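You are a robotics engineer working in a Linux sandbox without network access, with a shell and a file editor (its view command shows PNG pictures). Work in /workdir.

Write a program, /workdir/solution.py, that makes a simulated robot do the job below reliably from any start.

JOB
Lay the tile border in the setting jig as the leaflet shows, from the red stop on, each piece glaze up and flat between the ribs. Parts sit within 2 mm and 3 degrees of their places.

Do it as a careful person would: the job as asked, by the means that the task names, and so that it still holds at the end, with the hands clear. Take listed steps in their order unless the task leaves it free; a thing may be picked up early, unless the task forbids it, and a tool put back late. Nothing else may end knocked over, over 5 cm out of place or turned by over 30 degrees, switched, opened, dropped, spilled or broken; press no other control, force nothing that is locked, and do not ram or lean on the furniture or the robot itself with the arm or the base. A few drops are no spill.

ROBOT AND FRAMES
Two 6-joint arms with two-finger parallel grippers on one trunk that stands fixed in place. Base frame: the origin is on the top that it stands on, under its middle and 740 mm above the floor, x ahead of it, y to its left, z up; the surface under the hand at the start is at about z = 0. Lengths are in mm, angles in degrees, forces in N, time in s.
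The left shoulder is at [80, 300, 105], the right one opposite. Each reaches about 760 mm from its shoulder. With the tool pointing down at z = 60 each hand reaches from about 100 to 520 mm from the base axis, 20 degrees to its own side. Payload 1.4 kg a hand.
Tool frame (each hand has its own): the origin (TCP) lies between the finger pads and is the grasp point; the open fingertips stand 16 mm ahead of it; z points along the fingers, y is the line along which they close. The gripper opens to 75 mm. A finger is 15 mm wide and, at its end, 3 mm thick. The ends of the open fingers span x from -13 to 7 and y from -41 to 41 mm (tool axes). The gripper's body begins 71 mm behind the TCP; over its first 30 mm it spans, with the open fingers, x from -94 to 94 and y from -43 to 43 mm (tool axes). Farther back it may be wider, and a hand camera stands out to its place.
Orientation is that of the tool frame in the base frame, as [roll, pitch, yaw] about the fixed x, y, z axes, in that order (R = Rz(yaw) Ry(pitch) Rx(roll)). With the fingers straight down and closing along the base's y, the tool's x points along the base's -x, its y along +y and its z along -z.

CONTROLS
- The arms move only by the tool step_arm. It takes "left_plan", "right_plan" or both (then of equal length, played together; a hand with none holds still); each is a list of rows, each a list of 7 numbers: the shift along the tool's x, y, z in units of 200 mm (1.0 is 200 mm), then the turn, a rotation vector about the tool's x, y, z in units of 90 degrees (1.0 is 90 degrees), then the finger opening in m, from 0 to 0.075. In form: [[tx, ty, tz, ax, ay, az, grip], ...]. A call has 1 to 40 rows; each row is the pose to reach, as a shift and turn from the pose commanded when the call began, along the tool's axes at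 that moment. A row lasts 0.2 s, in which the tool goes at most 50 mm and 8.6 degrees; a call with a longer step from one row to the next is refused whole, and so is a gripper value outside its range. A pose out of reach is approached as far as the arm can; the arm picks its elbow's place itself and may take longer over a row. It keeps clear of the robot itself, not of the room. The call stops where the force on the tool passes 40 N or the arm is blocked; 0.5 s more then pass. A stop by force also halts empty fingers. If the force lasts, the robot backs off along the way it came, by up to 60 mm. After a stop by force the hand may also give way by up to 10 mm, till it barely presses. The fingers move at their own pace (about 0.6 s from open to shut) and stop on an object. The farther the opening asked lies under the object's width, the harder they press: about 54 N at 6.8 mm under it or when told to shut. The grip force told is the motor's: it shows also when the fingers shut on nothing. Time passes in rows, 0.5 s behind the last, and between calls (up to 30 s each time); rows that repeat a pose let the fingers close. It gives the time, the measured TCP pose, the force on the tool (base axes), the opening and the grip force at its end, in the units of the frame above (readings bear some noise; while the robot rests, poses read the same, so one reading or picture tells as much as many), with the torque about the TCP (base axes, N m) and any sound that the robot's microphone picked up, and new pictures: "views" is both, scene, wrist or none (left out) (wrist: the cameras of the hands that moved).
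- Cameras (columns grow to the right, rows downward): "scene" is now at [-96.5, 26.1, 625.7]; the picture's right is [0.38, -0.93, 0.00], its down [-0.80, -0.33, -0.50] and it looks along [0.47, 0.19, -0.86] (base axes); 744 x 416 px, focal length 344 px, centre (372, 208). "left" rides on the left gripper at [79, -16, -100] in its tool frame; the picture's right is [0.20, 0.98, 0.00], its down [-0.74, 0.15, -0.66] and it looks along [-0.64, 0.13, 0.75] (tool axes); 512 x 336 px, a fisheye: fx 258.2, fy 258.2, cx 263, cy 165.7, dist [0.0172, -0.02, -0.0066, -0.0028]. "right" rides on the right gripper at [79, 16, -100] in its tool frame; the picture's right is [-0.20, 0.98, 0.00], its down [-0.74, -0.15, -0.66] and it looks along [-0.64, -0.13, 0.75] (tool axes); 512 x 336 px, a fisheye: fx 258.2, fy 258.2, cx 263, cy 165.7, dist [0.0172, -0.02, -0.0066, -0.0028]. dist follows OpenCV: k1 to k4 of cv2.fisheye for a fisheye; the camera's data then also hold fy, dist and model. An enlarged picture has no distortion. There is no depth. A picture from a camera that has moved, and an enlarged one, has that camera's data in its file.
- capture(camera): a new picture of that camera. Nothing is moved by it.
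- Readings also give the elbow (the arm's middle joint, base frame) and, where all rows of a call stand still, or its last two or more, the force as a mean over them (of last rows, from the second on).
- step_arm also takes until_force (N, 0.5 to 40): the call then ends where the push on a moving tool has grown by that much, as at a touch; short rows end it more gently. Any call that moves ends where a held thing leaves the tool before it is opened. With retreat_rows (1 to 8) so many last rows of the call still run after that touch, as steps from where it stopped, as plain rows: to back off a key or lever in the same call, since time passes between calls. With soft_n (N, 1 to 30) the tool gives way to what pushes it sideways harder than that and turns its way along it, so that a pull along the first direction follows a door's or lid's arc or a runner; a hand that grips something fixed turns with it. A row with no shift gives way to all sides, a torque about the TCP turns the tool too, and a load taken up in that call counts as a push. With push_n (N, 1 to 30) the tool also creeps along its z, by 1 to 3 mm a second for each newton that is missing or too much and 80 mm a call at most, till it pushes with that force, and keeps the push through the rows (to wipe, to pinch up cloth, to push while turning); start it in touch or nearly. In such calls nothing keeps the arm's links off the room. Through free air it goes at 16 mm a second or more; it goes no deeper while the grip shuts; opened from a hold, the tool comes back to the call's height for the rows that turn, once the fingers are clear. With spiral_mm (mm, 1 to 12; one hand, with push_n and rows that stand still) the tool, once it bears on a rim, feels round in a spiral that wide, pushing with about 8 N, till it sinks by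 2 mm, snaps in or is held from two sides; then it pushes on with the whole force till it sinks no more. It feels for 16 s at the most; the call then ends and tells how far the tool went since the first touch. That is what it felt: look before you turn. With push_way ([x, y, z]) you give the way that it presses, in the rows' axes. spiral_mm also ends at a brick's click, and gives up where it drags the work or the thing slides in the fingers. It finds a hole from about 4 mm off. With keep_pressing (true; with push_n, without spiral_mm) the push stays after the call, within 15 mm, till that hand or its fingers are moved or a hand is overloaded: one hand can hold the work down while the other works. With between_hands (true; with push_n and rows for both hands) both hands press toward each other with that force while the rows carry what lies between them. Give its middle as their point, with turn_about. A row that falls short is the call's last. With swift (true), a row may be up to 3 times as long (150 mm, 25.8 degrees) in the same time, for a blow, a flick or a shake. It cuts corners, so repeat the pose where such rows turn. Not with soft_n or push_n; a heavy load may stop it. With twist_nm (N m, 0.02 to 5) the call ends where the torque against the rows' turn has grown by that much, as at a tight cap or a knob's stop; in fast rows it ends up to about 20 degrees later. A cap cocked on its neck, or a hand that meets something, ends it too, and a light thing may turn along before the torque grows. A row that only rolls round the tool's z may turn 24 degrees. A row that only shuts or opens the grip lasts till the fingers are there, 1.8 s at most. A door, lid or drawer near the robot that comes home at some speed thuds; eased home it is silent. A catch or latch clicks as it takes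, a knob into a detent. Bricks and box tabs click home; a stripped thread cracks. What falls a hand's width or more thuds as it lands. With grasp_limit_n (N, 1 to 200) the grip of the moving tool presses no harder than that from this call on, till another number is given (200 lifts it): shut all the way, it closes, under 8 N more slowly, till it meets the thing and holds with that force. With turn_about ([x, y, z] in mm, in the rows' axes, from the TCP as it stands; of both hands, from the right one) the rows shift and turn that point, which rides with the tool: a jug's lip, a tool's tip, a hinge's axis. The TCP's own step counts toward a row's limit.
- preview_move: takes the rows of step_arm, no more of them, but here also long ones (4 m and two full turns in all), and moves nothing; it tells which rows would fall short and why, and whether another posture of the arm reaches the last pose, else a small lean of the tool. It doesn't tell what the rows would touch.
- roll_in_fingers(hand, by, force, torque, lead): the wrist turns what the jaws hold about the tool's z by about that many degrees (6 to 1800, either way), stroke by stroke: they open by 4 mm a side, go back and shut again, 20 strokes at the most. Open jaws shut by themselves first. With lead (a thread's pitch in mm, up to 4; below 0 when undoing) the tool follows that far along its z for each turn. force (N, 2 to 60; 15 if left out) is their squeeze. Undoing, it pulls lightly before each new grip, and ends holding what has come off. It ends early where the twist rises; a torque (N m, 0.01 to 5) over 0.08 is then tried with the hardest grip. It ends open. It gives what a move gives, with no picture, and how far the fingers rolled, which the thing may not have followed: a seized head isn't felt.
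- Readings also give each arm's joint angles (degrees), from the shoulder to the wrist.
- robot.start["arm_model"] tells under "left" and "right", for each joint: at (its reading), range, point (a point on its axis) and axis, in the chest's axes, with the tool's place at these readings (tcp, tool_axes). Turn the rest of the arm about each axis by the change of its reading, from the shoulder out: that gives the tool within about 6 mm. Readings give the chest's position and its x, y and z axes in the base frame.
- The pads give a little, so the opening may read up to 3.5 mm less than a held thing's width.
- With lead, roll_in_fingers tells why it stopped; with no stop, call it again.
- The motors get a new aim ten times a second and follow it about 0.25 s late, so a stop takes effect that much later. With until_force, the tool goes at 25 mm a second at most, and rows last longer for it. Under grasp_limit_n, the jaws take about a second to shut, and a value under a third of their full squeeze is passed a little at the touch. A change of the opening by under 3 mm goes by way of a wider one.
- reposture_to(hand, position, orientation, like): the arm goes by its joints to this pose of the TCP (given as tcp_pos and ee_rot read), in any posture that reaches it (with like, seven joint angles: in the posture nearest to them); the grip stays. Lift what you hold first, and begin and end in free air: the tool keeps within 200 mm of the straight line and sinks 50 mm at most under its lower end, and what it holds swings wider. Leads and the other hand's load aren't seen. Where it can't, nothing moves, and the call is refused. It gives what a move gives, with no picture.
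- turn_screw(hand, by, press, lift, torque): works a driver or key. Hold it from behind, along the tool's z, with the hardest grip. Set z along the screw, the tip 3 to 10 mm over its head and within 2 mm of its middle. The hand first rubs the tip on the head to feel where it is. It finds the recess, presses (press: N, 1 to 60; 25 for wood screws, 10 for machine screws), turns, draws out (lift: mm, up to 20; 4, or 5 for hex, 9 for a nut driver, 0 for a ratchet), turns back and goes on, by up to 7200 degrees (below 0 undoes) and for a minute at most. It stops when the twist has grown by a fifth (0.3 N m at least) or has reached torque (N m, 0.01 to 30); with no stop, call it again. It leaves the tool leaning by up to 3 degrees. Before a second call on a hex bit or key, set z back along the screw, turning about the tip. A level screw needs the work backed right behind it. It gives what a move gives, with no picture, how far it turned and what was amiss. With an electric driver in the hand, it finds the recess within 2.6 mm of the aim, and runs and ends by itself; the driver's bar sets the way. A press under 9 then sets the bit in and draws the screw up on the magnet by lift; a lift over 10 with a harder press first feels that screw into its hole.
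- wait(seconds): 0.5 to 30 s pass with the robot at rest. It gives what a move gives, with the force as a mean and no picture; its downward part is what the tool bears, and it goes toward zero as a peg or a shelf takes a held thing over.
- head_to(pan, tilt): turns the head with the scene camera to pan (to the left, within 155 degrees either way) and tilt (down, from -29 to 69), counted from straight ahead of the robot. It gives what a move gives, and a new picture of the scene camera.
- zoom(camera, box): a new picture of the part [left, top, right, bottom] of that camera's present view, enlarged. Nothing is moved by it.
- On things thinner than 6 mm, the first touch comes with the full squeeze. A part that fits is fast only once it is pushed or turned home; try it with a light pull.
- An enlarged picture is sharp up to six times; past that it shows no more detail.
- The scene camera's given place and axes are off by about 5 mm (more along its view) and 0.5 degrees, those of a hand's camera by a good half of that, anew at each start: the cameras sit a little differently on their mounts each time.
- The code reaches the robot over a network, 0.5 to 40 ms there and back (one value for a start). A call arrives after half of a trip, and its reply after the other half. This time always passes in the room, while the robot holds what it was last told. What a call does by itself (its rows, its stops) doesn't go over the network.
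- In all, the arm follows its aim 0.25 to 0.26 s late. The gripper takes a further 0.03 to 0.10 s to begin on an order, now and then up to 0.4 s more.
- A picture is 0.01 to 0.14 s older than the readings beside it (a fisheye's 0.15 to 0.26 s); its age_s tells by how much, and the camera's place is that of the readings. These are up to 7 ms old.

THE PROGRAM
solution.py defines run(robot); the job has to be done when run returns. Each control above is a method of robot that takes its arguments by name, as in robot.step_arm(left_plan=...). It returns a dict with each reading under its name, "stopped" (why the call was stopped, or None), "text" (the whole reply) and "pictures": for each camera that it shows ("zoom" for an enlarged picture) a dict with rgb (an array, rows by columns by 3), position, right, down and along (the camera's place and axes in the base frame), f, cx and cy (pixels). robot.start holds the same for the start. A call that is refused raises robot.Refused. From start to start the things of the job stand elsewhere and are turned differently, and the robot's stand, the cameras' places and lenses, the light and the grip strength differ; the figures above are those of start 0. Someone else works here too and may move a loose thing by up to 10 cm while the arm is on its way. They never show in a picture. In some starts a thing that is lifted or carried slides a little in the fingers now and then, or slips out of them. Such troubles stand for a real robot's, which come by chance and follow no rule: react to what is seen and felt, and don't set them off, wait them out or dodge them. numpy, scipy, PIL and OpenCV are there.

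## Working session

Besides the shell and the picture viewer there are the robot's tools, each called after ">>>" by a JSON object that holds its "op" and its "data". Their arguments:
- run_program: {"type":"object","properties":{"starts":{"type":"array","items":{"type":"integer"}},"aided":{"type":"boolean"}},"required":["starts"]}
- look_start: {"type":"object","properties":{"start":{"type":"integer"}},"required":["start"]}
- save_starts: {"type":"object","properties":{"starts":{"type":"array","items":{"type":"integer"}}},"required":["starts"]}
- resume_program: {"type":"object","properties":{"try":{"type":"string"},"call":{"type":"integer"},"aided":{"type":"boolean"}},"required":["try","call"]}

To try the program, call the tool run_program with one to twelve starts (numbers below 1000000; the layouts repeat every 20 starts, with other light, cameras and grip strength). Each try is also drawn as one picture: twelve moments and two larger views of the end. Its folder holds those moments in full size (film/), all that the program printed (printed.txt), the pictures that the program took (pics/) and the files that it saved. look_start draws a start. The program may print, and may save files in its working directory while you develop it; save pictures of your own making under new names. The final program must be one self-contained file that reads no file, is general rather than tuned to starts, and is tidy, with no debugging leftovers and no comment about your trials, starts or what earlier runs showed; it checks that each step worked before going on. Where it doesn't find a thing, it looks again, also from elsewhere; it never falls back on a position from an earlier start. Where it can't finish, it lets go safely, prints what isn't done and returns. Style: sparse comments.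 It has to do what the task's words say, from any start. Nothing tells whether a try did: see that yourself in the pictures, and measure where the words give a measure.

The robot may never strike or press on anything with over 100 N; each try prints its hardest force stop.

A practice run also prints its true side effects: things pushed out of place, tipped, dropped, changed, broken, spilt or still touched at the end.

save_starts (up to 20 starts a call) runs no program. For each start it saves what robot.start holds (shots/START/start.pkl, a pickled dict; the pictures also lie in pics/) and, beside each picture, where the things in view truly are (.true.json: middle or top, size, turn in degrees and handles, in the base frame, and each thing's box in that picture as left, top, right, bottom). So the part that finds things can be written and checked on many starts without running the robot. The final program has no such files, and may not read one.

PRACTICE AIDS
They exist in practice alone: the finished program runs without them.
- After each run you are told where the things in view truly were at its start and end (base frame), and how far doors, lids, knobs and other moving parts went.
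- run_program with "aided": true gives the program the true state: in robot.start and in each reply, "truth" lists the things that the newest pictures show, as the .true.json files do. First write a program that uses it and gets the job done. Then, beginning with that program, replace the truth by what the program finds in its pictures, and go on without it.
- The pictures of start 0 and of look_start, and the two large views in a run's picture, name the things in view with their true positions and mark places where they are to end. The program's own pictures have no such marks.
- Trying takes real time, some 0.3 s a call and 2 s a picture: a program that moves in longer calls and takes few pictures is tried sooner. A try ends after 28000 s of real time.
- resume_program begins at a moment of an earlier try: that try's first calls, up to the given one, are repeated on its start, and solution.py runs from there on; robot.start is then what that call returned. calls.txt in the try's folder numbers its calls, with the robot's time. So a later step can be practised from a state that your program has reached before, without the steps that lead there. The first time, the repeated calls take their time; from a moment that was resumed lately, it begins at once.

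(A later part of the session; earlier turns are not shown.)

```bash
cd /workdir && cat src/b_vision.py
```

```text
# ---------------------------------------------------------------- pictures and edge models

ANY, YELLOW, DARK = range(3)
TILE_BEVEL, GLAZE_LINE = 0.9, 9.8


class View:
    """An undistorted picture and its camera's pose."""

    def __init__(self, picture, pose=None):
        self.rgb = picture["rgb"].astype(np.float32)
        self.f, self.centre = picture["f"], np.array([picture["cx"], picture["cy"]])
        self.pose = camera_pose(picture) if pose is None else pose
        self.blocked = np.zeros(self.rgb.shape[:2], np.uint8)

    def project(self, X):
        c = apply(inv(self.pose), X)
        return c[..., :2] / np.maximum(c[..., 2:], 1e-3) * self.f + self.centre

    def sample(self, image, pixels):
        """Values of the image at the pixels, and which of these lie inside it."""
        p = (pixels - 0.5).astype(np.float32)
        inside = ((p >= 0) & (p <= np.array(image.shape[1::-1]) - 1)).all(-1)
        rows = p.reshape(-1, p.shape[-2], 2)
        values = cv2.remap(image, rows[..., 0], rows[..., 1], cv2.INTER_LINEAR, borderMode=cv2.BORDER_REPLICATE)
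        return values.reshape(p.shape[:-1] + image.shape[2:]), inside

    def block(self, X):
        """Marks what a convex body with these corners hides."""
        outline = cv2.convexHull(np.clip(self.project(X), -9999, 9999).astype(np.int32))
        cv2.fillConvexPoly(self.blocked, outline, 1)


def camera_pose(picture):
    T = shift(*picture["position"])
    u, _, v = np.linalg.svd(np.array([picture["right"], picture["down"], picture["along"]]).T)
    T[:3, :3] = u @ v
    return T


def yellowness(rgb):
    r, g, b = rgb[..., 0], rgb[..., 1], rgb[..., 2]
    return np.minimum(r, g) - b - 0.5 * abs(r - g)


def edge_points(a, b, outward, kind, step, slack, glazed=False):
    """Rows of (point, half of its stretch, outward direction, kind, slack, glazed, label) along the edge from a to b.
    The whole edge may show a slack's width off its place; a glazed outline may also shrink, as its rim mirrors."""
    a, b = np.asarray(a, float), np.asarray(b, float)
    n = max(1, round(norm(b - a) / step))
    X = a + (b - a) * (np.arange(n)[:, None] + 0.5) / n
    return np.c_[X, np.tile(np.r_[(b - a) / n * 0.4, outward, kind, slack, glazed, hash((*a, *b))], (n, 1))]


def hidden_by(T, size, eye, X, margin=0.6):
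    """Which of the points X a box hides from the eye."""
    e, d = apply(inv(T), eye), (X - eye) @ T[:3, :3] + 1e-9
    half = np.array(size) / 2
    t = (np.array([-half - margin, half + margin])[:, None] + [0, 0, half[2]] - e) / d
    return t.min(0).max(-1) < np.minimum(t.max(0).min(-1), 1)


class Shape:
    """A tile or a liner, without the edges under a given height; the origin is the middle of its underside."""

    def __init__(self, form, lowest=-1):
        self.form, self.size, self.lowest = form, SIZE[form], lowest
        a, b, h = self.size[0] / 2, self.size[1] / 2, self.size[2]
        if form == "liner":
            arc = [(b * np.cos(t), h - b + b * np.sin(t)) for t in np.linspace(0, np.pi, 13)]
            corners = [(x, y, z) for x in (-a, a) for y, z in arc + [(-b, 0), (b, 0)]]
        else:
            corners = [(i * (a - cut), j * (b - cut), z) for i in (-1, 1) for j in (-1, 1)
                       for cut, z in ((0, 0), (0, h - TILE_BEVEL), (0.3 * TILE_BEVEL, h - 0.3 * TILE_BEVEL),
                                      (TILE_BEVEL, h))]
        self.hull = ConvexHull(corners)

    def look_of(self, a, b):
        """Kind, step, slack and glaze of an edge. A liner's flat sides mirror their surroundings, so its foot is vague."""
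        if self.form != "liner":
            return ANY, 2.5, 0.12, min(a[2], b[2]) > GLAZE_LINE
        lengthwise = norm(a - b) > 99
        return (DARK, 12, 1.5, False) if lengthwise and a[2] == 0 else (DARK, 8 if lengthwise else 1.4, 0.12, True)

    def edges(self, eye):
        hull, rows = self.hull, []
        facing = hull.equations @ np.r_[eye, 1] > 0
        for face in np.flatnonzero(facing):
            for k, other in enumerate(hull.neighbors[face]):
                a, b = hull.points[np.delete(hull.simplices[face], k)]
                if not facing[other] and norm(a - b) > 1.5:
                    outward = np.cross(b - a, a - eye)
                    outward *= np.sign(outward @ (a - [0, 0, self.size[2] / 2])) / norm(outward)
                    rows.append(edge_points(a, b, outward, *self.look_of(a, b)))
        if self.form != "liner":
            for axis, sign in itertools.product((0, 1), (-1, 1)):
                outward, along = np.eye(3)[axis] * sign, np.eye(3)[1 - axis] * (self.size[1 - axis] / 2 - 1)
                middle = outward * self.size[axis] / 2 + [0, 0, GLAZE_LINE]
                if (eye - middle) @ outward > 0.15 * norm(eye - middle):
                    rows.append(edge_points(middle - along, middle + along, [0, 0, 1], ANY, 2.5, 0.35))
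        rows = np.vstack(rows)
        return rows[rows[:, 2] > self.lowest]


SHAPES = {form: Shape(form) for form in SIZE}
TOPS = {form: Shape(form, 6) for form in SIZE}


class JigShape:
    """The yellow ribs and frame, with the pieces laid so far; the origin is the middle of the floor."""

    def __init__(self, laid=()):
        self.laid = dict(laid)
        rib = np.array([[-0.9, 0], [-0.9, 3.2], [0, 4], [0.9, 3.2], [0.9, 0]])
        frame = np.array([[0, 0], [0, 5.9], [-4.3, 5.9], [-4.4, 0]])
        self.bars = [(1, 22, rib + [x, 0]) for x in BOUNDS[1:-1]]
        for sign in (-1, 1):
            self.bars += [(0, 152, rib + [sign * (24 + JOINT / 2), 0]),
                          (0, 153, (frame + [48.6, 0]) * [sign, 1]), (1, 43, (frame + [159.1, 0]) * [sign, 1])]

    def edges(self, eye):
        rows = []
        for axis, half, section in self.bars:
            along, across = np.eye(3)[axis], np.eye(3)[1 - axis]
            angle = np.arctan2(section[:, 0] - eye[1 - axis], eye[2] - section[:, 1])
            for sign, k in ((-1, angle.argmin()), (1, angle.argmax())):
                if section[k, 1] > 0:
                    middle = across * section[k, 0] + [0, 0, section[k, 1]]
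                    rows.append(edge_points(middle - along * half, middle + along * half, across * sign, YELLOW, 6, 0.06))
        rows = np.vstack(rows)
        owner = np.full(len(rows), -1)
        for slot, T in self.laid.items():
            if BORDER[slot][1] != "liner":
                E = TOPS[BORDER[slot][1]].edges(apply(inv(T), eye))[::2]
                turned = [E[:, k:k + 3] @ T[:3, :3].T for k in (3, 6)]
                rows = np.r_[rows, np.c_[apply(T, E[:, :3]), *turned, E[:, 9:] * [1, 0, 1, 1] + [0, 0.4, 0, 1e9 * slot]]]
                owner = np.r_[owner, np.full(len(E), slot)]
        keep = np.ones(len(rows), bool)
        for slot, T in self.laid.items():
            keep &= (owner == slot) | ~hidden_by(T, SIZE[BORDER[slot][1]], eye, rows[:, :3], 0.3)
        return rows[keep]


# ---------------------------------------------------------------- fitting a model to pictures

@dataclass
class Fit:
    pose: np.ndarray
    information: np.ndarray
    points: np.ndarray
    found: np.ndarray

    def support(self, where=slice(None)):
        """The share of the expected edge points that the pictures bear out."""
        found = self.found[where]
        return found.sum() / max(len(found), 6)


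def trace(view, shape, T, pivot, sigma, least, boxes):
    """Edge strength across each visible model edge, and how a change of the pose moves that edge."""
    eye = view.pose[:3, 3]
    E = shape.edges(apply(inv(T), eye))
    X = apply(T, E[:, :3])
    at = view.project(X)
    blocked, keep = view.sample(view.blocked, at)
    keep &= blocked == 0
    for box, size in boxes:
        keep &= ~hidden_by(box, size, eye, X)
    E, X, at = E[keep], X[keep], at[keep]
    if not len(E):
        return None
    along = view.project(apply(T, E[:, :3] + E[:, 3:6] * 0.1)) * 10 - at * 10
    normal = along[:, ::-1] * [-1, 1] / (norm(along, axis=1, keepdims=True) + 1e-9)
    normal *= np.sign(((view.project(apply(T, E[:, :3] + E[:, 6:9] * 0.1)) - at) * normal).sum(1))[:, None]
    moved = [apply(T @ pivot @ from_vector(step) @ inv(pivot), E[:, :3]) for step in np.eye(6) * 1e-4]
    jacobian = np.array([((view.project(Y) - at) * normal).sum(1) for Y in moved]).T / 1e-4
    reach = int(np.clip(3 * np.percentile(norm(jacobian * sigma, axis=1), 80), least, 130))
    offsets = np.arange(-reach - 1, reach + 1.1, 0.5)
    grid = (at[:, None, None] + np.linspace(-1, 1, 5)[:, None, None] * along[:, None, None]
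            + offsets[:, None] * normal[:, None, None])
    profile = view.sample(view.rgb, grid)[0].mean(1)
    inner, outer = profile[:, :-4], profile[:, 4:]
    typical = np.median(view.rgb[::8, ::8])
    level = 0.5 * (inner + outer).mean(-1) + 0.3 * typical + 5
    black = 1 - np.tanh(profile.max(-1) / (0.45 * typical))
    kind = E[:, 9:10]
    strength = np.select([kind == YELLOW, kind == DARK],
                         [(yellowness(inner) - yellowness(outer)) / level, (black[:, :-4] - black[:, 4:]) * 0.7],
                         norm(outer - inner, axis=-1) / level)
    scale = view.f / norm(X - eye, axis=1, keepdims=True)
    bias = np.c_[0.5 * E[:, 11:12] * scale, (E[:, 12:] == np.unique(E[:, 12])) * np.hypot(E[:, 10:11] * scale, 0.1)]
    return E[:, :3], jacobian, np.maximum(strength, 0), reach, bias


def anneal(traces, sigma):
    """The change of pose that lays the most model points on edges."""
    rng = np.random.default_rng(0)
    V = rng.normal(size=(3000, 6)) * sigma * 1.3
    for stage in range(9):
        noise, score = 0.35 * 0.7 ** stage, -0.5 * ((V / sigma) ** 2).sum(1) / 300
        for _, jacobian, strength, reach, _ in traces:
            peaks = np.where(strength >= ndimage.maximum_filter1d(strength, 5, axis=1), np.tanh(strength / 0.25), 0)
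            width = max(2.5, noise * reach * 0.5)
            bell = -np.minimum((np.arange(-int(width * 2), int(width * 2) + 1) / width) ** 2 / 2, 9)[None]
            soft = np.exp(ndimage.grey_dilation(np.log(peaks + 1e-4), structure=bell))
            index = np.clip(np.rint((V @ jacobian.T + reach) * 2).astype(int), 0, 4 * reach)
            score += soft[np.arange(len(soft)), index].sum(1) / sum(len(t[0]) for t in traces)
        best = V[np.argsort(-score)[:50]]
        V = np.r_[best, np.repeat(best, 20, 0) + rng.normal(size=(1000, 6)) * sigma * noise]
    return best[0]


def polish(traces, away, sigma):
    """A robust least-squares step of the pose, whose prior lies a step of -away from it, to the nearest edges."""
    points, jacobian, strength = (np.concatenate([t[k] for t in traces]) for k in range(3))
    jacobian = np.c_[jacobian, np.concatenate([t[4][:, 0] for t in traces]), block_diag(*[t[4][:, 1:] for t in traces])]
    offsets, rows = np.arange(-4, 4.1, 0.5), np.arange(len(points))
    k = (strength * np.exp(-offsets ** 2 / 10))[:, 1:-1].argmax(1) + 1
    for _ in range(2):
        k = np.clip(k + np.argmax([strength[rows, k + d] for d in (-1, 0, 1)], 0) - 1, 1, len(offsets) - 2)
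    a, b, c = (strength[rows, k + d] for d in (-1, 0, 1))
    offset = offsets[k] + 0.25 * np.clip((c - a) / np.maximum(2 * b - a - c, 1e-6), -1, 1)
    biases = np.ones(jacobian.shape[1] - 6)
    prior, away, step, seen = np.r_[sigma ** -2, biases], np.r_[away, 0 * biases], np.zeros(jacobian.shape[1]), b > 0.07
    for scale in (2.0, 1.4, 1.0, 0.7, 0.7):
        weight = 2 * seen * np.minimum(b / 0.2, 1) / (1 + ((offset - jacobian @ step) / scale) ** 2) ** 2
        H = jacobian.T @ (jacobian * weight[:, None])
        step = np.linalg.solve(H + np.diag(prior), jacobian.T @ (weight * offset) - prior * away)
    information = H[:6, :6] - H[:6, 6:] @ np.linalg.solve(H[6:, 6:] + np.diag(biases), H[6:, :6])
    return step[:6], Fit(None, information, points, seen & (abs(offset - jacobian @ step) < 0.8))


def fit(shape, T, views, sigma, pivot=(0, 0, 0), boxes=(), search=2):
    """Refines the pose T, which is known to within sigma about the pivot, so that the shape matches the views."""
    pivot, prior = shift(*pivot), T
    result = Fit(T, np.zeros((6, 6)), np.zeros((0, 3)), np.zeros(0, bool))
    for stage in range(search + 3):
        width = sigma * 0.5 ** stage if stage < search else 0
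        traces = [t for view in views if (t := trace(view, shape, T, pivot, width, 4, boxes))]
        if not traces:
            break
        if stage < search:
            step = anneal(traces, width)
        else:
            step, result = polish(traces, to_vector(inv(prior @ pivot) @ T @ pivot), sigma)
        T = result.pose = T @ pivot @ from_vector(step) @ inv(pivot)
    return result
```

```bash
cd /workdir && cat src/c_arm.py src/e_plan.py
```

```text
# ---------------------------------------------------------------- the arms' geometry

BASES = {"left": np.array([60, 300, 105]), "right": np.array([60, -300, 105])}
HEAD_POLE = np.array([-20, 0, 0])
LINKS = [(shift(), 2), (shift(20), 1), (shift(0, 0, 264), 1), (shift(245, 0, 60), 1), (shift(0, 0, -74), 0), (shift(), 2)]
DOWN = turn(1, np.pi)
TOOL = shift(-44, 0, -166.3) @ DOWN
LIMITS = np.array([[-148, -88, -58, -178, -88, -118], [148, 118, 85, -2, 88, 118]]) * DEG
MASSES = [(1, 1.4, (0, 0, 130)), (2, 1.0, (125, 0, 50)), (3, 0.45, (0, 0, -50)), (5, 0.9, (-10, 0, -60))]
TIP = 16.4
TIP_CORNERS = np.array([(-1, 0, TIP), (6, 0, TIP)])
APEX = np.array([6.3, 1.4, 15.7])
FINGER = np.array([(x, y, z) for z, xs, ys in ((16.5, (-2, 7), (-0.7, 3.5)), (-8, (-20, 7), (-0.7, 10)),
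                                               (-55, (-52, 12), (-0.7, 26))) for x in xs for y in ys])
OPEN = 75.0
TOUCH = 18


def link_poses(side, q):
    poses = [shift(*BASES[side])]
    for (offset, axis), angle in zip(LINKS, q):
        poses.append(poses[-1] @ offset @ turn(axis, angle))
    return poses[1:]


def forward(side, q):
    return link_poses(side, q)[-1] @ TOOL


def inverse(side, T):
    """Joint angles for a tool pose; the elbow comes out straight if it is too far."""
    wrist = T @ inv(TOOL)
    w = wrist[:3, 3] - BASES[side]
    azimuth = np.arctan2(w[1], w[0])
    M = turn(2, -azimuth) @ wrist
    pitch = np.arctan2(M[0, 2], M[2, 2])
    x, z = np.hypot(w[0], w[1]) - 20 + 74 * np.sin(pitch), w[2] + 74 * np.cos(pitch)
    upper, lower = 264, np.hypot(245, 60)
    bend = np.arccos(np.clip((x * x + z * z - upper ** 2 - lower ** 2) / (2 * upper * lower), -1, 1))
    shoulder = np.arctan2(x, z) - np.arctan2(lower * np.sin(bend), upper + lower * np.cos(bend))
    elbow = bend - np.arctan2(245, 60)
    return np.array([azimuth, shoulder, elbow, pitch - shoulder - elbow, np.arcsin(np.clip(-M[1, 2], -1, 1)),
                     np.arctan2(M[1, 0], M[1, 1])])


def joint_margin(q):
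    return min((q - LIMITS[0]).min(), (LIMITS[1] - q).min()) / DEG


def gravity_torques(side, q):
    poses, torques = link_poses(side, q), np.zeros(6)
    for link, mass, centre in MASSES:
        at = apply(poses[link], centre)
        for k in range(1, link + 1):
            lever, axis = at - poses[k][:3, 3], poses[k][:3, LINKS[k][1]]
            torques[k] += 0.00981 * mass * (lever[0] * axis[1] - lever[1] * axis[0])
    return torques


def to_polar(side, T):
    """Azimuth, radius and height about an arm's base, and the hand's spin, pitch and roll."""
    x, y = T[:2, 3] - BASES[side][:2]
    azimuth = np.arctan2(y, x)
    angles = Rotation.from_matrix((turn(2, -azimuth) @ T @ DOWN)[:3, :3]).as_euler("ZYX")
    return np.r_[azimuth, np.hypot(x, y), T[2, 3], angles]


def from_polar(side, c):
    return (flat_pose(*BASES[side][:2], c[2], c[0]) @ shift(c[1]) @ turn(2, c[3]) @ turn(1, c[4]) @ turn(0, c[5]) @ DOWN)


def steps_between(A, B, length, angle):
    v = to_vector(inv(A) @ B)
    return int(max(norm(v[:3]) / length, norm(v[3:]) / angle)) + 1


def line(A, B, length=20, angle=5 * DEG):
    v, n = to_vector(inv(A) @ B), steps_between(A, B, length, angle)
    return [A @ from_vector(v * k / n) for k in range(1, n + 1)]


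def arc(side, a, b):
    """Poses from one polar pose to another, with a soft start and stop."""
    d = abs(b - a)
    n = int(1.5 * max(np.hypot(d[0] * max(a[1], b[1]), norm(d[1:3])) / 38,
                      (abs((b - a)[[0, 3]].sum()) + d[4:].sum()) / (7.5 * DEG), d[3] / (12 * DEG))) + 1
    s = np.arange(1, n + 1) / n
    return [from_polar(side, a + (b - a) * t) for t in s * s * (3 - 2 * s)]


# ---------------------------------------------------------------- self-calibration

FOOT, OFFSET, SAG, MOUNT, STRAY = (slice(k, k + 6) for k in range(0, 30, 6))
TARGET = slice(30, 34)


class Estimator:
    """A Kalman filter over the errors of an arm (its foot's pose, joint offsets and sag, its camera's mount, and what
    these leave unexplained at the present pose) and the place (x, y, z, yaw) of the thing that it is working on."""

    def __init__(self, side, camera):
        self.side, self.nominal_camera = side, camera
        self.mean, self.covariance = np.zeros(34), np.zeros((34, 34))
        self.reset(FOOT, [0, 0, 0, 0, -0.7 * DEG, 0], spread(4, 1.5, 0.5, 0))
        self.reset(OFFSET, 0, np.array([1.2, 1, 1.2, 2.5, 2.5, 3]) * DEG)
        self.reset(SAG, np.array([0, 0.02, 0.02, 0.8, 0.5, 0]) * DEG, np.array([0, 0.06, 0.08, 0.4, 0.5, 0]) * DEG)
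        self.reset(MOUNT, 0, spread(2.5, 4, 0.4, 0.4))

    def reset(self, part, mean, sigma):
        self.mean[part] = mean
        self.covariance[part], self.covariance[:, part] = 0, 0
        self.covariance[part, part] = np.diag(np.square(sigma))

    def aim(self, T, xy, z, yaw):
        self.reset(TARGET, [*T[:3, 3], yaw_of(T)], [xy, xy, z, yaw * DEG])

    def target(self):
        return flat_pose(*self.mean[TARGET])

    def tool(self, q, x):
        q = q + x[OFFSET] + x[SAG] * gravity_torques(self.side, q)
        return self.foot(x) @ forward(self.side, q) @ from_vector(x[STRAY])

    def foot(self, x):
        return shift(*BASES[self.side]) @ from_vector(x[FOOT]) @ shift(*-BASES[self.side])

    def camera(self, x):
        return self.nominal_camera @ from_vector(x[MOUNT])

    def joints_for(self, T):
        """The joint readings at which the tool truly is at T."""
        x = self.mean
        q = inverse(self.side, inv(self.foot(x)) @ T @ inv(from_vector(x[STRAY]))) - x[OFFSET]
        return q - x[SAG] * gravity_torques(self.side, q)

    def linearise(self, residual, x):
        r = residual(x)
        return r, np.array([residual(x + d) - r for d in np.eye(len(x)) * 1e-5]).T / 1e-5

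    def update(self, residual, noise, gate=40):
        """Takes in a measurement unless it is too unlikely."""
        x, P = self.mean, self.covariance
        for _ in range(3):
            r, J = self.linearise(residual, x)
            weight, innovation = inv(J @ P @ J.T + noise), J @ (x - self.mean) - r
            x = self.mean + P @ J.T @ weight @ innovation
        if innovation @ weight @ innovation > gate:
            return False
        self.mean, self.covariance = x, P - P @ J.T @ weight @ J @ P
        return True

    def discrepancy(self, q, seen, pivot):
        """The residual between the target's pose as the camera saw it and as the state predicts it."""
        P = shift(*pivot)
        return lambda x: to_vector(inv(flat_pose(*x[TARGET]) @ P) @ self.tool(q, x) @ self.camera(x) @ seen @ P)

    def uncertainty(self, q, pivot):
        expected = inv(self.tool(q, self.mean) @ self.camera(self.mean)) @ self.target()
        J = self.linearise(self.discrepancy(q, expected, pivot), self.mean)[1]
        return np.sqrt(np.diag(J @ self.covariance @ J.T))


def find_fingertips(views):
    """Pixels of the two open fingers' tips, which are the topmost things that stay dark in all the views."""
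    brightest = np.max([view.rgb.mean(-1) for view in views], 0)
    view, tips = views[0], []
    for sign in (-1, 1):
        apex = APEX * [1, sign, 1] + [0, sign * OPEN / 2, 0]
        u, v = view.project(apply(view.pose @ inv(view.mount), apex))
        left, top = int(u) - 45, int(v) - 40
        patch = cv2.resize(brightest[top:top + 100, left:left + 90], None, fx=4, fy=4, interpolation=cv2.INTER_LINEAR)
        labels = ndimage.label(patch < np.percentile(patch, [3, 50]).mean())[0]
        rows, columns = np.nonzero(labels == np.bincount(labels[-1], minlength=2)[1:].argmax() + 1)
        if len(rows) and rows.min() > 0:
            tips.append((apex, np.array([columns[rows < rows.min() + 12].mean() + 0.5, rows.min()]) / 4 + [left, top]))
    return tips


# ---------------------------------------------------------------- an arm

class Trouble(Exception):
    """A step did not work out; the job goes on after a new look."""


class Arm:
    """Moves in true poses, as far as the estimator knows them. It keeps the piece that it holds, that piece's pose in
    the tool's frame (hold), and the jig's pose as its own camera last measured it."""

    def __init__(self, robot, side):
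        self.robot, self.side = robot, side
        self.grip, self.held, self.hold, self.first_hold, self.jig = OPEN, None, None, None, None
        self.read(robot.start)
        self.estimator = Estimator(side, inv(self.reading) @ camera_pose(robot.start["pictures"][side]))
        self.command, self.in_step, self.lead = self.reading, False, np.zeros(6)

    def read(self, reply):
        self.reading = shift(*reply[self.side + "_tcp_pos"])
        self.reading[:3, :3] = Rotation.from_euler("xyz", reply[self.side + "_ee_rot"], degrees=True).as_matrix()
        self.q = inverse(self.side, self.reading)
        self.opening = reply[self.side + "_opening"]

    def pose(self):
        return self.estimator.tool(self.q, self.estimator.mean)

    def margin(self, T):
        return joint_margin(self.estimator.joints_for(T))

    def follow(self, poses, **options):
        """Runs through the poses; false if the call was stopped."""
        return self.send([forward(self.side, self.estimator.joints_for(T) + self.lead) for T in poses], **options)

    def send(self, commands, **options):
        commands = [T for A, B in zip([self.command] + commands, commands) for T in line(A, B, 48, 8.4 * DEG)]
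        commands += commands[-1:] * 2
        for first in range(0, len(commands), 20):
            batch = commands[first:first + 20]
            rows = [to_vector(inv(self.command) @ T) / np.repeat([200, 90 * DEG], 3) for T in batch]
            plan = [[*map(float, row), self.grip / 1000] for row in rows]
            reply = self.robot.step_arm(**{self.side + "_plan": plan}, **options)
            self.read(reply)
            if reply["stopped"]:
                self.command, self.in_step, self.lead = self.reading, False, np.zeros(6)
                return False
            self.command = batch[-1]
        return True

    def resume(self):
        """The commanded pose is unknown at first and after a stop; this sets it."""
        if not self.in_step:
            self.command, self.in_step = self.reading, True
            angles = Rotation.from_matrix(self.reading[:3, :3]).as_euler("xyz", degrees=True)
            self.read(self.robot.reposture_to(hand=self.side, position=self.reading[:3, 3].tolist(),
                                              orientation=angles.tolist()))

    def move(self, T, **options):
        """Moves in a straight line."""
        start = self.estimator.tool(inverse(self.side, self.command) - self.lead, self.estimator.mean)
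        return self.follow(line(start, T, 12), **options)

    def settle(self, T, tolerance, lever):
        """Moves to T and leads the command until the sticking joints rest near enough to it. The tolerance holds
        sideways for points up to a lever's length from the TCP."""
        for attempt in range(12):
            if not self.move(T, until_force=TOUCH):
                return False
            error = T[:3, 3] - self.pose()[:3, 3]
            twist = abs(to_vector(inv(self.pose()) @ T)[5])
            if max(norm(error[:2]), twist * lever, abs(error[2]) / 2.5) < tolerance * (1 + attempt / 10):
                break
            self.lead = np.clip(self.lead + 0.7 * (self.estimator.joints_for(T) - self.q), -1.5 * DEG, 1.5 * DEG)
        return True

    def sink(self, T):
        """Lowers the tool to T; tells by how much it stays too high."""
        for beyond in (0.7, 2, 3.5):
            if not self.move(shift(0, 0, -beyond) @ T, until_force=TOUCH) or self.pose()[2, 3] - T[2, 3] < 0.8:
                break
        return self.pose()[2, 3] - T[2, 3]

    def touch(self, T):
        """Lowers the fingertips to about T, till they rest on something; tells by how much they stay too high."""
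        self.lead = np.zeros(6)
        for beyond in (6.5, 9, 12):
            if not self.move(shift(0, 0, -beyond) @ T, until_force=TOUCH) or self.pose()[2, 3] - T[2, 3] + beyond > 5:
                break
        return self.pose()[2, 3] - T[2, 3]

    def note_touch(self):
        """Takes in that the fingertips rest on the surface under the estimator's target."""
        def residual(x):
            return apply(self.estimator.tool(self.q, x), TIP_CORNERS)[:, 2].min(keepdims=True) - x[TARGET][2]
        return self.estimator.update(residual, np.eye(1) * 0.2 ** 2, gate=12)

    def rise(self, height):
        """Lifts the tool straight up until the fingertips, and what they hold, are at least that high."""
        T = self.pose()
        lowest = (T @ self.hold if self.held else T @ shift(0, 0, TIP))[2, 3]
        self.lead = np.zeros(6)
        return lowest > height - 3 or self.move(shift(0, 0, height - lowest) @ T)

    def set_grip(self, opening, **options):
        self.grip = opening
        return self.send([self.command] * 2, **options)

    def holds(self):
        return self.held is not None and -5 < self.opening - self.held.size[1] < 3

    def check_hold(self):
        if not self.holds():
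            raise Trouble(f"the {self.held} is not in the fingers")

    def sight_held(self, views):
        """Measures how the piece sits in the fingers: as it was gripped, unless the views show that it has slid."""
        liner, order = self.held.form == "liner", [0, 1, 2, 3, 4, 5] if abs(self.hold[1, 0]) < 0.7 else [1, 0, 2, 4, 3, 5]
        firm = np.array([2.5 if liner else 0.7, 0.5, 0.5, 0.6 * DEG, 0.7 * DEG, 0.6 * DEG])
        stayed, slid = (fit(SHAPES[self.held.form], self.pose() @ self.first_hold, views, sigma[order], search=search)
                        for sigma, search in ((firm, 1), (firm * [3, 1, 4, 2, 7, 2], 2)))
        best = slid if slid.support() > stayed.support() + 0.1 else stayed
        if best.support() < 0.6:
            raise Trouble(f"the {self.held} cannot be made out in the fingers")
        self.hold = inv(self.pose()) @ best.pose
        if best is slid:
            self.first_hold = self.hold

    def block(self, view):
        """Marks what the arm hides in a view of the head camera."""
        poses = link_poses(self.side, self.q)
        cube = np.array(list(itertools.product((-1, 1), repeat=3)))
        joints = [poses[0][:3, 3] * [1, 1, 0.3]] + [T[:3, 3] for T in poses[1:5]] + [apply(self.pose(), (-35, 0, -95))]
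        for ends in zip(joints, joints[1:]):
            view.block(np.vstack([end + 44 * cube for end in ends]))
        view.block(apply(self.pose(), np.r_[[90, 0, -100] + cube * [18, 36, 18], [0, 0, -120] + 15 * cube]))
        view.block(apply(self.pose(), np.r_[[0, 0, 10] + cube * [14, 22, 10], [-35, 0, -70] + cube * [66, 50, 10]]))

    def look(self):
        picture = self.robot.zoom(camera=self.side, box=[135, 0, 391, 256])["pictures"]["zoom"]
        self.estimator.reset(STRAY, 0, spread(0.5, 0.5, 0.2, 0.2))
        view = View(picture)
        view.mount = self.estimator.camera(self.estimator.mean)
        view.pose = self.pose() @ view.mount
        for sign in (-1, 1):
            view.block(apply(self.pose(), (FINGER + [0, self.opening / 2, 0]) * [1, sign, 1]))
        return view

    def measure(self, view, shape, pivot, least, boxes=()):
        """Finds the estimator's target in the view and corrects both; false if it is not there."""
        estimator = self.estimator
        sigma = np.hypot(estimator.uncertainty(self.q, pivot), spread(0.7, 0.7, 0.2, 0.2))
        search = int(np.clip(np.log2(sigma[:2].max()) + 0.5, 1, 3))
        result = fit(shape, estimator.target(), [view], sigma, pivot, boxes, search)
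        if result.support() < least:
            return False
        noise = inv(result.information / 2 + np.diag(spread(99, 99, 99, 99) ** -2))
        noise += np.diag(spread(0.15, 0.2, 0.15, 0.05) ** 2)
        found = estimator.update(estimator.discrepancy(self.q, inv(view.pose) @ result.pose, pivot), noise)
        view.mount = estimator.camera(estimator.mean)
        view.pose = self.pose() @ view.mount
        return found

    def locate_camera(self, views):
        """Corrects the camera's mount by where the fingertips show."""
        tips = find_fingertips(views)

        def residual(x):
            points = apply(inv(self.estimator.camera(x)), [apex for apex, _ in tips])
            return (points[:, :2] / points[:, 2:] * views[0].f + views[0].centre - [pixel for _, pixel in tips]).ravel()
        return len(tips) == 2 and self.estimator.update(residual, np.eye(4) * 0.7 ** 2)


# ---------------------------------------------------------------- planning

TRAVEL = 56
CARRY = {"narrow": 46, "square": 46, "liner": 56}
GRIP_HEIGHT = {"narrow": 4.0, "square": 4.0, "liner": 9.5}
TILTS = np.array([0, 8, -8, 16, -16, 24, -24]) * DEG
HAND = np.array([(x, y, z) for x in (-94, 94) for y in (-43, 43) for z in (-71, -110)])


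def corners(T, size):
    return apply(T, [(i * size[0] / 2, j * size[1] / 2, 0) for i in (-1, 1) for j in (-1, 1)])


def slot_pose(jig, slot):
    return jig @ shift(*SLOTS[slot])


def lifted(T, height):
    return shift(0, 0, height - T[2, 3]) @ T


def tip_height(T):
    return apply(T, TIP_CORNERS)[:, 2].min()


def grip_pose(form, spin, tilt):
    """The tool's pose in the frame of the piece that it grips, leaning about the line along which it closes."""
    grip = turn(2, spin) @ turn(1, -tilt) @ DOWN @ shift(*-TIP_CORNERS.mean(0))
    return shift(0, 0, GRIP_HEIGHT[form] - tip_height(grip)) @ grip


def finger_room(piece, grip, others):
    """The gap that is free beside the two gripped sides."""
    sides = [(x, y * piece.size[1] / 2, 0) for x in (-12, 0, 12) for y in (-1, 1)]
    points = apply(piece.pose @ turn(2, yaw_of(grip)), sides)
    return min([box_distance(p.pose, p.size, points).min() for p in others if p is not piece], default=99)


class Planner:
    """Keeps hands and liners clear of the robot's own posts, and of what stands behind the farthest part of the job."""

    def __init__(self, far):
        self.far, self.rng = far, np.random.default_rng(0)

    def clear(self, arm, T, hold=None, margin=3):
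        """Whether the arm reaches T without touching anything; hold is given for a liner in the hand."""
        posts, radii = np.array([HEAD_POLE, *BASES.values()]), np.array([45, 80, 80])
        hand = apply(T, HAND)
        if (arm.margin(T) < margin or (hand[:, 0] > self.far + 35 + 0.3 * hand[:, 2]).any()
                or (box_distance(T @ shift(0, 0, -85), (188, 86), posts) < radii).any()):
            return False
        return hold is None or (corners(T @ hold, SIZE["liner"])[:, 0].max() < self.far + 20
                                and (box_distance(T @ hold, SIZE["liner"], posts) > radii).all())

    def effort(self, arm, form, pose, grip):
        """The cost of gripping or releasing a piece at that pose; infinite if it cannot be done."""
        ends = [pose @ grip, lifted(pose, CARRY[form] + 6) @ grip]
        if not all(self.clear(arm, T, inv(grip) if form == "liner" else None) for T in ends):
            return np.inf
        crowding = max(0, apply(ends[0], HAND)[:, 0].max() - self.far - 20) / 6
        return 25 / min(arm.margin(T) for T in ends) + crowding

    def grips(self, arm, piece, others):
        """(cost, grip) for each way in which the arm can pick the piece up."""
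        options = []
        for spin, tilt in itertools.product(np.arange(0, 6, np.pi / 2 if piece.form == "square" else np.pi), TILTS):
            grip = grip_pose(piece.form, spin, tilt)
            cost = self.effort(arm, piece.form, piece.pose, grip) + (tilt / (8 * DEG)) ** 2
            if cost < np.inf:
                options.append((cost + 3 * max(0, 14 - finger_room(piece, grip, others)), grip))
        return options

    def seat(self, arm, form, grip, jig, slot):
        """(cost, the piece's pose in the jig) for the best way round; the camera sees more from the empty side."""
        options = []
        for spin in np.arange(2) * np.pi + (0 if abs(grip[1, 1]) > 0.7 else np.pi / 2):
            pose = shift(*np.multiply(SLOTS[slot], (0.998, 0.99, 1))) @ turn(2, spin)
            options.append((self.effort(arm, form, jig @ pose, grip) + 1.5 * ((pose @ grip)[0, 0] < 0), pose))
        return min(options, key=lambda option: option[0])

    def direct(self, arm, piece, others, jig, slot):
        """(cost, grip) for each way in which the arm can take the piece to its slot."""
        options = [(cost + self.seat(arm, piece.form, grip, jig, slot)[0], grip) for cost, grip in self.grips(arm, piece, others)]
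        return [option for option in options if option[0] < np.inf]

    def relay(self, giver, taker, piece, others, room, jig, slot):
        """(cost, grip, pose) for ways to set the piece down on the bare table where the taker can go on with it."""
        grips, options = self.grips(giver, piece, others), []
        axis = np.linspace(-0.5, 0.5, 15)[:, None] * [piece.size[0], 0, 0]
        spots = [flat_pose(x, y, 0, yaw * DEG) for x in range(50, 400, 15) for y in range(-300, 301, 20) for yaw in range(0, 360, 20)]
        spots.sort(key=lambda T: max(norm(T[:2, 3] - base[:2]) for base in BASES.values()) + self.rng.uniform(0, 60))
        for pose in spots if grips else []:
            if room(apply(pose, axis)).min() > piece.size[1] / 2 + 20:
                cost, grip = min(((c + self.effort(giver, piece.form, pose, g), g) for c, g in grips), key=lambda o: o[0])
                onward = cost < np.inf and self.direct(taker, Piece(piece.colour, piece.form, pose), [], jig, slot)
                if onward:
                    options.append((cost + min(c for c, _ in onward), grip, pose))
                if len(options) == 25:
                    break
        return options

    def route(self, arm, goal):
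        """Poses that lead to the goal; by way of others if the direct swing is not clear."""
        hold = arm.hold if arm.held and arm.held.form == "liner" else None
        a, b = to_polar(arm.side, arm.pose()), to_polar(arm.side, goal)
        detours = [[]]
        for _ in range(400):
            vias = [a + (b - a) * share for share in np.sort(self.rng.uniform(0, 1, self.rng.integers(1, 4)))]
            for via in vias:
                via[[0, 1, 3]] = via[0] + self.rng.normal() * 0.3, self.rng.uniform(190, 380), via[3] + self.rng.normal() * 0.5
            detours.append(vias)
        detours.sort(key=lambda vias: sum(norm((d - c) * [300, 1, 1, 100, 0, 0]) + 40 for c, d in zip([a] + vias, vias + [b])))
        for vias in detours:
            poses = [T for c, d in zip([a] + vias, vias + [b]) for T in arc(arm.side, c, d)]
            if all(self.clear(arm, T, hold, 0.5) or min(norm(to_vector(inv(T) @ end) * [1, 1, 1, 150, 150, 150])
                                                         for end in (poses[0], goal)) < 12 for T in poses):
                return poses
        raise Trouble("there is no clear way for the hand")

    def side_view(self, arm, pose, seen_from):
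        """A tool pose over a piece, from which the camera sees it from another side than it did before."""
        for tilt, spin in itertools.product(TILTS, np.array([90, -90, 120, -120, 60, -60, 40, -40]) * DEG):
            T = flat_pose(*pose[:2, 3], TRAVEL, yaw_of(seen_from @ DOWN) + spin) @ grip_pose("square", 0, tilt)
            if self.clear(arm, T) and abs(to_polar(arm.side, T)[3] - to_polar(arm.side, seen_from)[3]) < np.pi:
                return T
        raise Trouble("the piece cannot be seen from the side")

    def viewpoints(self, arm, jig, count):
        """Tool poses, as unlike each other as can be, from which the hand camera sees the jig well."""
        options = []
        for _ in range(4000):
            tilt, distance = self.rng.uniform(-10, 35), self.rng.uniform(170, 360)
            frame = jig @ shift(self.rng.uniform(-110, 110)) @ turn(2, self.rng.uniform(-np.pi, np.pi))
            T = frame @ turn(1, -tilt * DEG) @ turn(0, self.rng.uniform(-8, 8) * DEG) @ DOWN @ shift(0.4 * distance - 79, 0, 100 - 0.92 * distance)
            if T[2, 3] > 90 and self.clear(arm, shift(15) @ T, margin=6) and self.clear(arm, T, margin=6):
                options.append((arm.estimator.joints_for(T) * [2, 2, 2, 2, 2, 1], distance / 120 + abs(tilt) / 50, T))
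        chosen = []
        while options and len(chosen) < count:
            chosen.append(max(options, key=lambda o: min([norm(o[0] - c[0]) for c in chosen], default=0) - o[1]))
            options = [o for o in options if o is not chosen[-1]]
        return [T for _, _, T in chosen]
```

```bash
cd /workdir && cat src/f_job.py
```

```text
# ---------------------------------------------------------------- the job

PARK = np.array([130 * DEG, 350, 130, 0, 0, 0])
FINGER_FLOOR = {"narrow": 5.5, "square": 5.5, "liner": 13.0}


def misfit(form, T, slot):
    """How far the corners of a piece, posed in the jig's frame, are off their places: sideways and upward."""
    quarter = np.pi / 2 if form == "square" else np.pi
    home = shift(*SLOTS[slot]) @ turn(2, np.round(yaw_of(T) / quarter) * quarter)
    d = corners(T, SIZE[form]) - corners(home, SIZE[form])
    return abs(d[:, :2]).max(), d[:, 2].max()


class Job:
    def __init__(self, robot):
        self.robot, self.arms = robot, [Arm(robot, side) for side in BASES]
        self.laid, self.pieces, self.calibrated = {}, [], set()
        self.jig = self.room = self.planner = self.origin = self.scene = None
        self.rng, self.setbacks = np.random.default_rng(0), 0

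    def close_up(self, middle, half):
        """An enlarged part of the head camera's view, given by its middle and half its size in pixels."""
        size = np.array(self.scene.rgb.shape[1::-1])
        middle = np.clip(middle, half, size - half)
        box = np.clip(np.r_[middle - half, middle + half], 0, np.tile(size, 2))
        return View(self.robot.zoom(camera="scene", box=box.tolist())["pictures"]["zoom"])

    def turn_head(self, pan, tilt=55):
        self.scene = View(self.robot.head_to(pan=float(pan), tilt=float(tilt))["pictures"]["scene"])

    def face_jig(self):
        self.turn_head(np.clip(np.arctan2(self.jig[1, 3], self.jig[0, 3]) / DEG, -24, 24))

    def view_jig(self):
        pixels = self.scene.project(corners(self.jig, np.add(JIG_SIZE, 30)))
        return self.close_up((pixels.min(0) + pixels.max(0)) / 2, np.ptp(pixels, axis=0) / 2)

    def park(self, arm):
        start, goal = to_polar(arm.side, arm.pose()), PARK * [np.sign(BASES[arm.side][1]), 1, 1, 1, 1, 1]
        if abs(start[0] - goal[0]) > 10 * DEG:
            arm.rise(TRAVEL)
            arm.resume()
            goal = from_polar(arm.side, goal)
            if not arm.follow(Planner(self.planner.far if self.planner else 600).route(arm, goal)):
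                raise Trouble("the arm could not be moved aside")

    def go(self, arm, goal):
        """Swings the hand to the goal while the other arm stands aside."""
        for other in self.arms:
            if other is not arm:
                self.park(other)
        arm.resume()
        if not arm.follow(self.planner.route(arm, goal)):
            raise Trouble("the hand met something on its way")

    def survey(self):
        for arm in self.arms:
            self.park(arm)
        views, aside = [], self.rng.uniform(-3, 3, 2) * min(self.setbacks, 2)
        for sign in (1, -1):
            self.turn_head(sign * 24 + aside[0], 55 + aside[1])
            half = np.array(self.scene.rgb.shape[1::-1]) / 2 * self.scene.f / 700
            views += [self.close_up(self.scene.project((290, sign * y, 10)), half) for y in (510, 170)]
        balance(views)
        jig = find_jig(views, self.laid)
        if jig is None:
            raise Trouble("the jig is not in sight")
        if self.jig is None or norm(to_vector(inv(self.jig) @ jig) * [1, 1, 1, 0, 0, 150]) > 5:
            for arm in self.arms:
                arm.jig = None
        self.jig, self.pieces, self.room = jig, find_pieces(views, jig), room_on_table(views)
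        outlines = [corners(p.pose, p.size) for p in self.pieces] + [corners(jig, JIG_SIZE)]
        self.planner = self.planner or Planner(np.vstack(outlines)[:, 0].max())
        return views

    def calibrate(self, arm):
        """Looks at the jig from several sides, which shows how the arm's readings err."""
        arm.estimator = Estimator(arm.side, arm.estimator.nominal_camera)
        arm.estimator.aim(self.jig, 7, 0.3, 1.5)
        arm.grip, views, misses = OPEN, [], 0
        for T in self.planner.viewpoints(arm, self.jig, 9):
            self.go(arm, T)
            view = arm.look()
            sight = apply(inv(self.jig), view.pose[:3, 3] - view.pose[:3, 2] * view.pose[2, 3] / view.pose[2, 2])
            if arm.measure(view, JigShape(self.laid), (np.clip(sight[0], -110, 110), 0, 0), 0.7):
                views.append(view)
            else:
                misses += 1
            if len(views) == 6 or misses == 3:
                break
        if len(views) < 6 or not arm.locate_camera(views):
            raise Trouble(f"the {arm.side} arm could not be calibrated")
        arm.jig = arm.estimator.target()
        self.calibrated.add(arm)

    def sight_piece(self, arm, piece, touching=False):
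        view = arm.look()
        if touching and not arm.note_touch():
            raise Trouble(f"the fingers met something beside the {piece}")
        if not arm.measure(view, SHAPES[piece.form], (0, 0, 0), 0.55):
            raise Trouble(f"the {piece} is not where it was")
        return arm.estimator.target()

    def pick(self, arm, piece, grip):
        """Takes a loose piece. The fingertips first feel for the surface beside it, since one picture gives no depth."""
        arm.grip = OPEN
        self.go(arm, lifted(piece.pose, TRAVEL - GRIP_HEIGHT[piece.form]) @ grip)
        arm.estimator.aim(piece.pose, 7, 2, 3)
        floor = shift(0, 0, -GRIP_HEIGHT[piece.form]) @ self.sight_piece(arm, piece) @ grip
        arm.grip = piece.size[1] + 8
        if not arm.settle(shift(0, 0, piece.size[2] + 6) @ floor, 1.2, 20) or arm.touch(floor) > 7:
            raise Trouble(f"the fingers met something beside the {piece}")
        self.origin = self.sight_piece(arm, piece, touching=True)
        self.grasp(arm, piece, self.origin, grip)
        self.pieces.remove(piece)

    def grasp(self, arm, piece, pose, grip):
        if not arm.settle(shift(0, 0, 0.7) @ pose @ grip, 0.8, 40):
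            raise Trouble(f"the fingers met something beside the {piece}")
        slip = to_vector(inv(arm.pose()) @ pose @ grip) * [1, 0, 1, 0, 1, 0]
        arm.held, arm.hold = piece, from_vector(slip) @ inv(grip)
        arm.first_hold = arm.hold
        arm.set_grip(0, grasp_limit_n=45)
        arm.check_hold()

    def release(self, arm, height):
        """Opens the fingers a little and draws them up to that height."""
        opening, arm.held = arm.held.size[1] + 7, None
        arm.set_grip(opening)
        arm.rise(height)
        arm.grip = OPEN

    def put_down(self, arm, pose):
        piece = arm.held
        arm.rise(CARRY[piece.form])
        self.go(arm, lifted(pose, CARRY[piece.form]) @ inv(arm.hold))
        arm.check_hold()
        arm.sight_held([arm.look()])
        goal = pose @ inv(arm.hold)
        if arm.settle(shift(0, 0, 14) @ goal, 1.5, piece.size[0] / 2):
            arm.sink(goal)
        arm.check_hold()
        piece.pose = flat_pose(*(arm.pose() @ arm.hold)[:2, 3], pose[2, 3], yaw_of(arm.pose() @ arm.hold))
        self.release(arm, TRAVEL)
        self.pieces.append(piece)

    def sight_jig(self, arm, slot, view, hiding):
        """Measures the jig near the slot; hiding is the box of the piece that is not yet laid."""
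        guesses = [(self.jig, 8, 2)] if arm.jig is None else [(arm.jig, 1.5, 0.5), (arm.jig, 8, 2)]
        for jig, xy, yaw in guesses:
            arm.estimator.aim(jig, xy, 0.5, yaw)
            if arm.measure(view, JigShape(self.laid), SLOTS[slot], 0.6, [hiding]):
                arm.jig = arm.estimator.target()
                return
        raise Trouble("the jig is not where it was")

    def overview(self, arm, hiding):
        """The head camera's view of the jig, posed in the arm's terms."""
        view = self.view_jig()
        arm.block(view)
        result = fit(JigShape(self.laid), self.jig, [view], spread(4, 2, 0.4, 1.5),
                     boxes=[(self.jig @ inv(arm.jig) @ hiding[0], hiding[1])])
        view.pose = arm.jig @ inv(result.pose) @ view.pose
        return [view] if result.support() > 0.6 else []

    def inspect(self, arm, slot):
        """Measures the jig and the held piece together; a liner's ends show only to the head camera."""
        arm.check_hold()
        views = [arm.look()]
        arm.sight_held(views)
        hiding = arm.pose() @ arm.hold @ shift(0, 0, -1), np.add(arm.held.size, 2)
        self.sight_jig(arm, slot, views[0], hiding)
        if arm.held.form == "liner":
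            views += self.overview(arm, (arm.pose() @ arm.hold @ shift(0, 0, -1), hiding[1]))
        arm.sight_held(views)
        return inv(arm.jig) @ arm.pose() @ arm.hold

    def insert(self, arm, slot, seat):
        """Brings the held piece down between the ribs; true if it got there and may be let go."""
        def goal(height):
            return arm.jig @ shift(0, 0, height) @ seat @ inv(arm.hold)

        lever = arm.held.size[0] / 2 + 10
        if not arm.settle(goal(15), 1.0, lever):
            return False
        self.inspect(arm, slot)
        if not (arm.settle(goal(15), 1.0, lever) and arm.settle(goal(8), 0.4, lever)):
            return False
        return arm.sink(goal(max(1.0, FINGER_FLOOR[arm.held.form] - tip_height(inv(arm.hold))))) < 2

    def examine(self, arm, slot, form, pose):
        """Measures a piece that was let go at about that pose in the jig's frame, from two sides."""
        views = []
        for _ in range(2):
            if views:
                arm.rise(TRAVEL)
                self.go(arm, self.planner.side_view(arm, arm.jig @ pose, arm.pose()))
            views.append(arm.look())
            self.sight_jig(arm, slot, views[-1], (arm.jig @ pose, np.add(SIZE[form], 4)))
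            views[-1].pose = inv(arm.jig) @ views[-1].pose
        sigma = np.array([2, 1.2, 2, 4 * DEG, 0.8 * DEG, 0.4 * DEG]) if form == "liner" else spread(1.5, 1.5, 5, 2)
        result = fit(TOPS[form], pose, views, sigma, boxes=[(T, SIZE[BORDER[k][1]]) for k, T in self.laid.items()])
        if result.support() < 0.6:
            raise Trouble(f"the {form} is not in its place")
        return result.pose

    def place(self, arm, slot):
        piece = arm.held
        arm.rise(CARRY[piece.form])
        arm.check_hold()
        cost, seat = self.planner.seat(arm, piece.form, inv(arm.hold), self.jig, slot)
        if cost == np.inf:
            raise Trouble("the slot is out of reach")
        if piece.form == "liner":
            self.face_jig()
        self.go(arm, lifted((self.jig if arm.jig is None else arm.jig) @ seat, CARRY[piece.form]) @ inv(arm.hold))
        self.inspect(arm, slot)
        for attempt in range(8):
            if not self.insert(arm, slot, seat):
                continue
            grip = inv(arm.hold)
            self.release(arm, JIG_FLOOR + piece.size[2] + 8)
            arm.set_grip(OPEN)
            pose = self.examine(arm, slot, piece.form, seat)
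            aside, up = misfit(piece.form, pose, slot)
            if aside < 1.8 and up < 2:
                self.laid[slot] = flat_pose(*pose[:2, 3], 0, yaw_of(pose))
                return
            self.regrasp(arm, piece, arm.jig @ pose, grip)
        raise Trouble(f"the {piece} does not go into its place")

    def regrasp(self, arm, piece, pose, grip):
        """Takes up a piece that sits on a rib."""
        arm.grip = piece.size[1] + 8
        level = flat_pose(*pose[:3, 3], yaw_of(pose))
        lean = from_vector(np.r_[0, 0, 0, grip[:3, 1] * (grip[:3, 1] @ to_vector(inv(level) @ pose)[3:])])
        goal = level @ grip
        goal = shift(0, 0, max(GRIP_HEIGHT[piece.form] + pose[2, 3], JIG_FLOOR + FINGER_FLOOR[piece.form]) - tip_height(goal)) @ goal
        self.go(arm, shift(0, 0, TRAVEL - tip_height(goal)) @ goal)
        arm.settle(shift(0, 0, piece.size[2] + 2) @ goal, 1.2, 20)
        self.grasp(arm, piece, level @ lean, inv(level @ lean) @ goal)

    def choose(self, options):
        """The cheapest option; after setbacks, chance has a say."""
        return min(options, key=lambda option: option[0] + self.rng.uniform(0, 4 * self.setbacks))[1:]

    def advance(self, slot):
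        """Lays the slot's piece, or sets it down within reach of the arm that can."""
        wanted = [p for p in self.pieces if (p.colour, p.form) == BORDER[slot]]
        options = [(cost, arm, p, grip) for arm in self.arms for p in wanted
                   for cost, grip in self.planner.direct(arm, p, self.pieces, self.jig, slot)]
        if options:
            arm, piece, grip = self.choose(options)
            self.pick(arm, piece, grip)
            return self.place(arm, slot)
        self.survey()
        wanted = [p for p in self.pieces if (p.colour, p.form) == BORDER[slot]]
        options = [(cost, giver, p, grip, pose) for giver, taker in itertools.permutations(self.arms) for p in wanted
                   for cost, grip, pose in self.planner.relay(giver, taker, p, self.pieces, self.room, self.jig, slot)]
        if not options:
            raise Trouble(f"no {' '.join(BORDER[slot])} is in sight and in reach")
        arm, piece, grip, pose = self.choose(options)
        self.pick(arm, piece, grip)
        self.put_down(arm, pose)

    def let_go(self):
        for arm in self.arms:
            if arm.holds():
                self.put_down(arm, self.origin)
            arm.held = None

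    def missing(self):
        return [slot for slot in range(len(BORDER)) if slot not in self.laid]

    def work(self):
        surveyed = False
        while self.missing() and self.setbacks < 4:
            try:
                if not surveyed:
                    self.let_go()
                    self.survey()
                    surveyed = True
                for arm in self.arms:
                    if arm not in self.calibrated:
                        self.calibrate(arm)
                self.advance(self.missing()[0])
                self.setbacks = 0
            except Trouble as trouble:
                print(f"Looking again: {trouble}.")
                surveyed, self.setbacks = False, self.setbacks + 1
        self.let_go()
        for arm in self.arms:
            self.park(arm)


def run(robot):
    job = Job(robot)
    job.work()
    print("Not laid:", job.missing())
```

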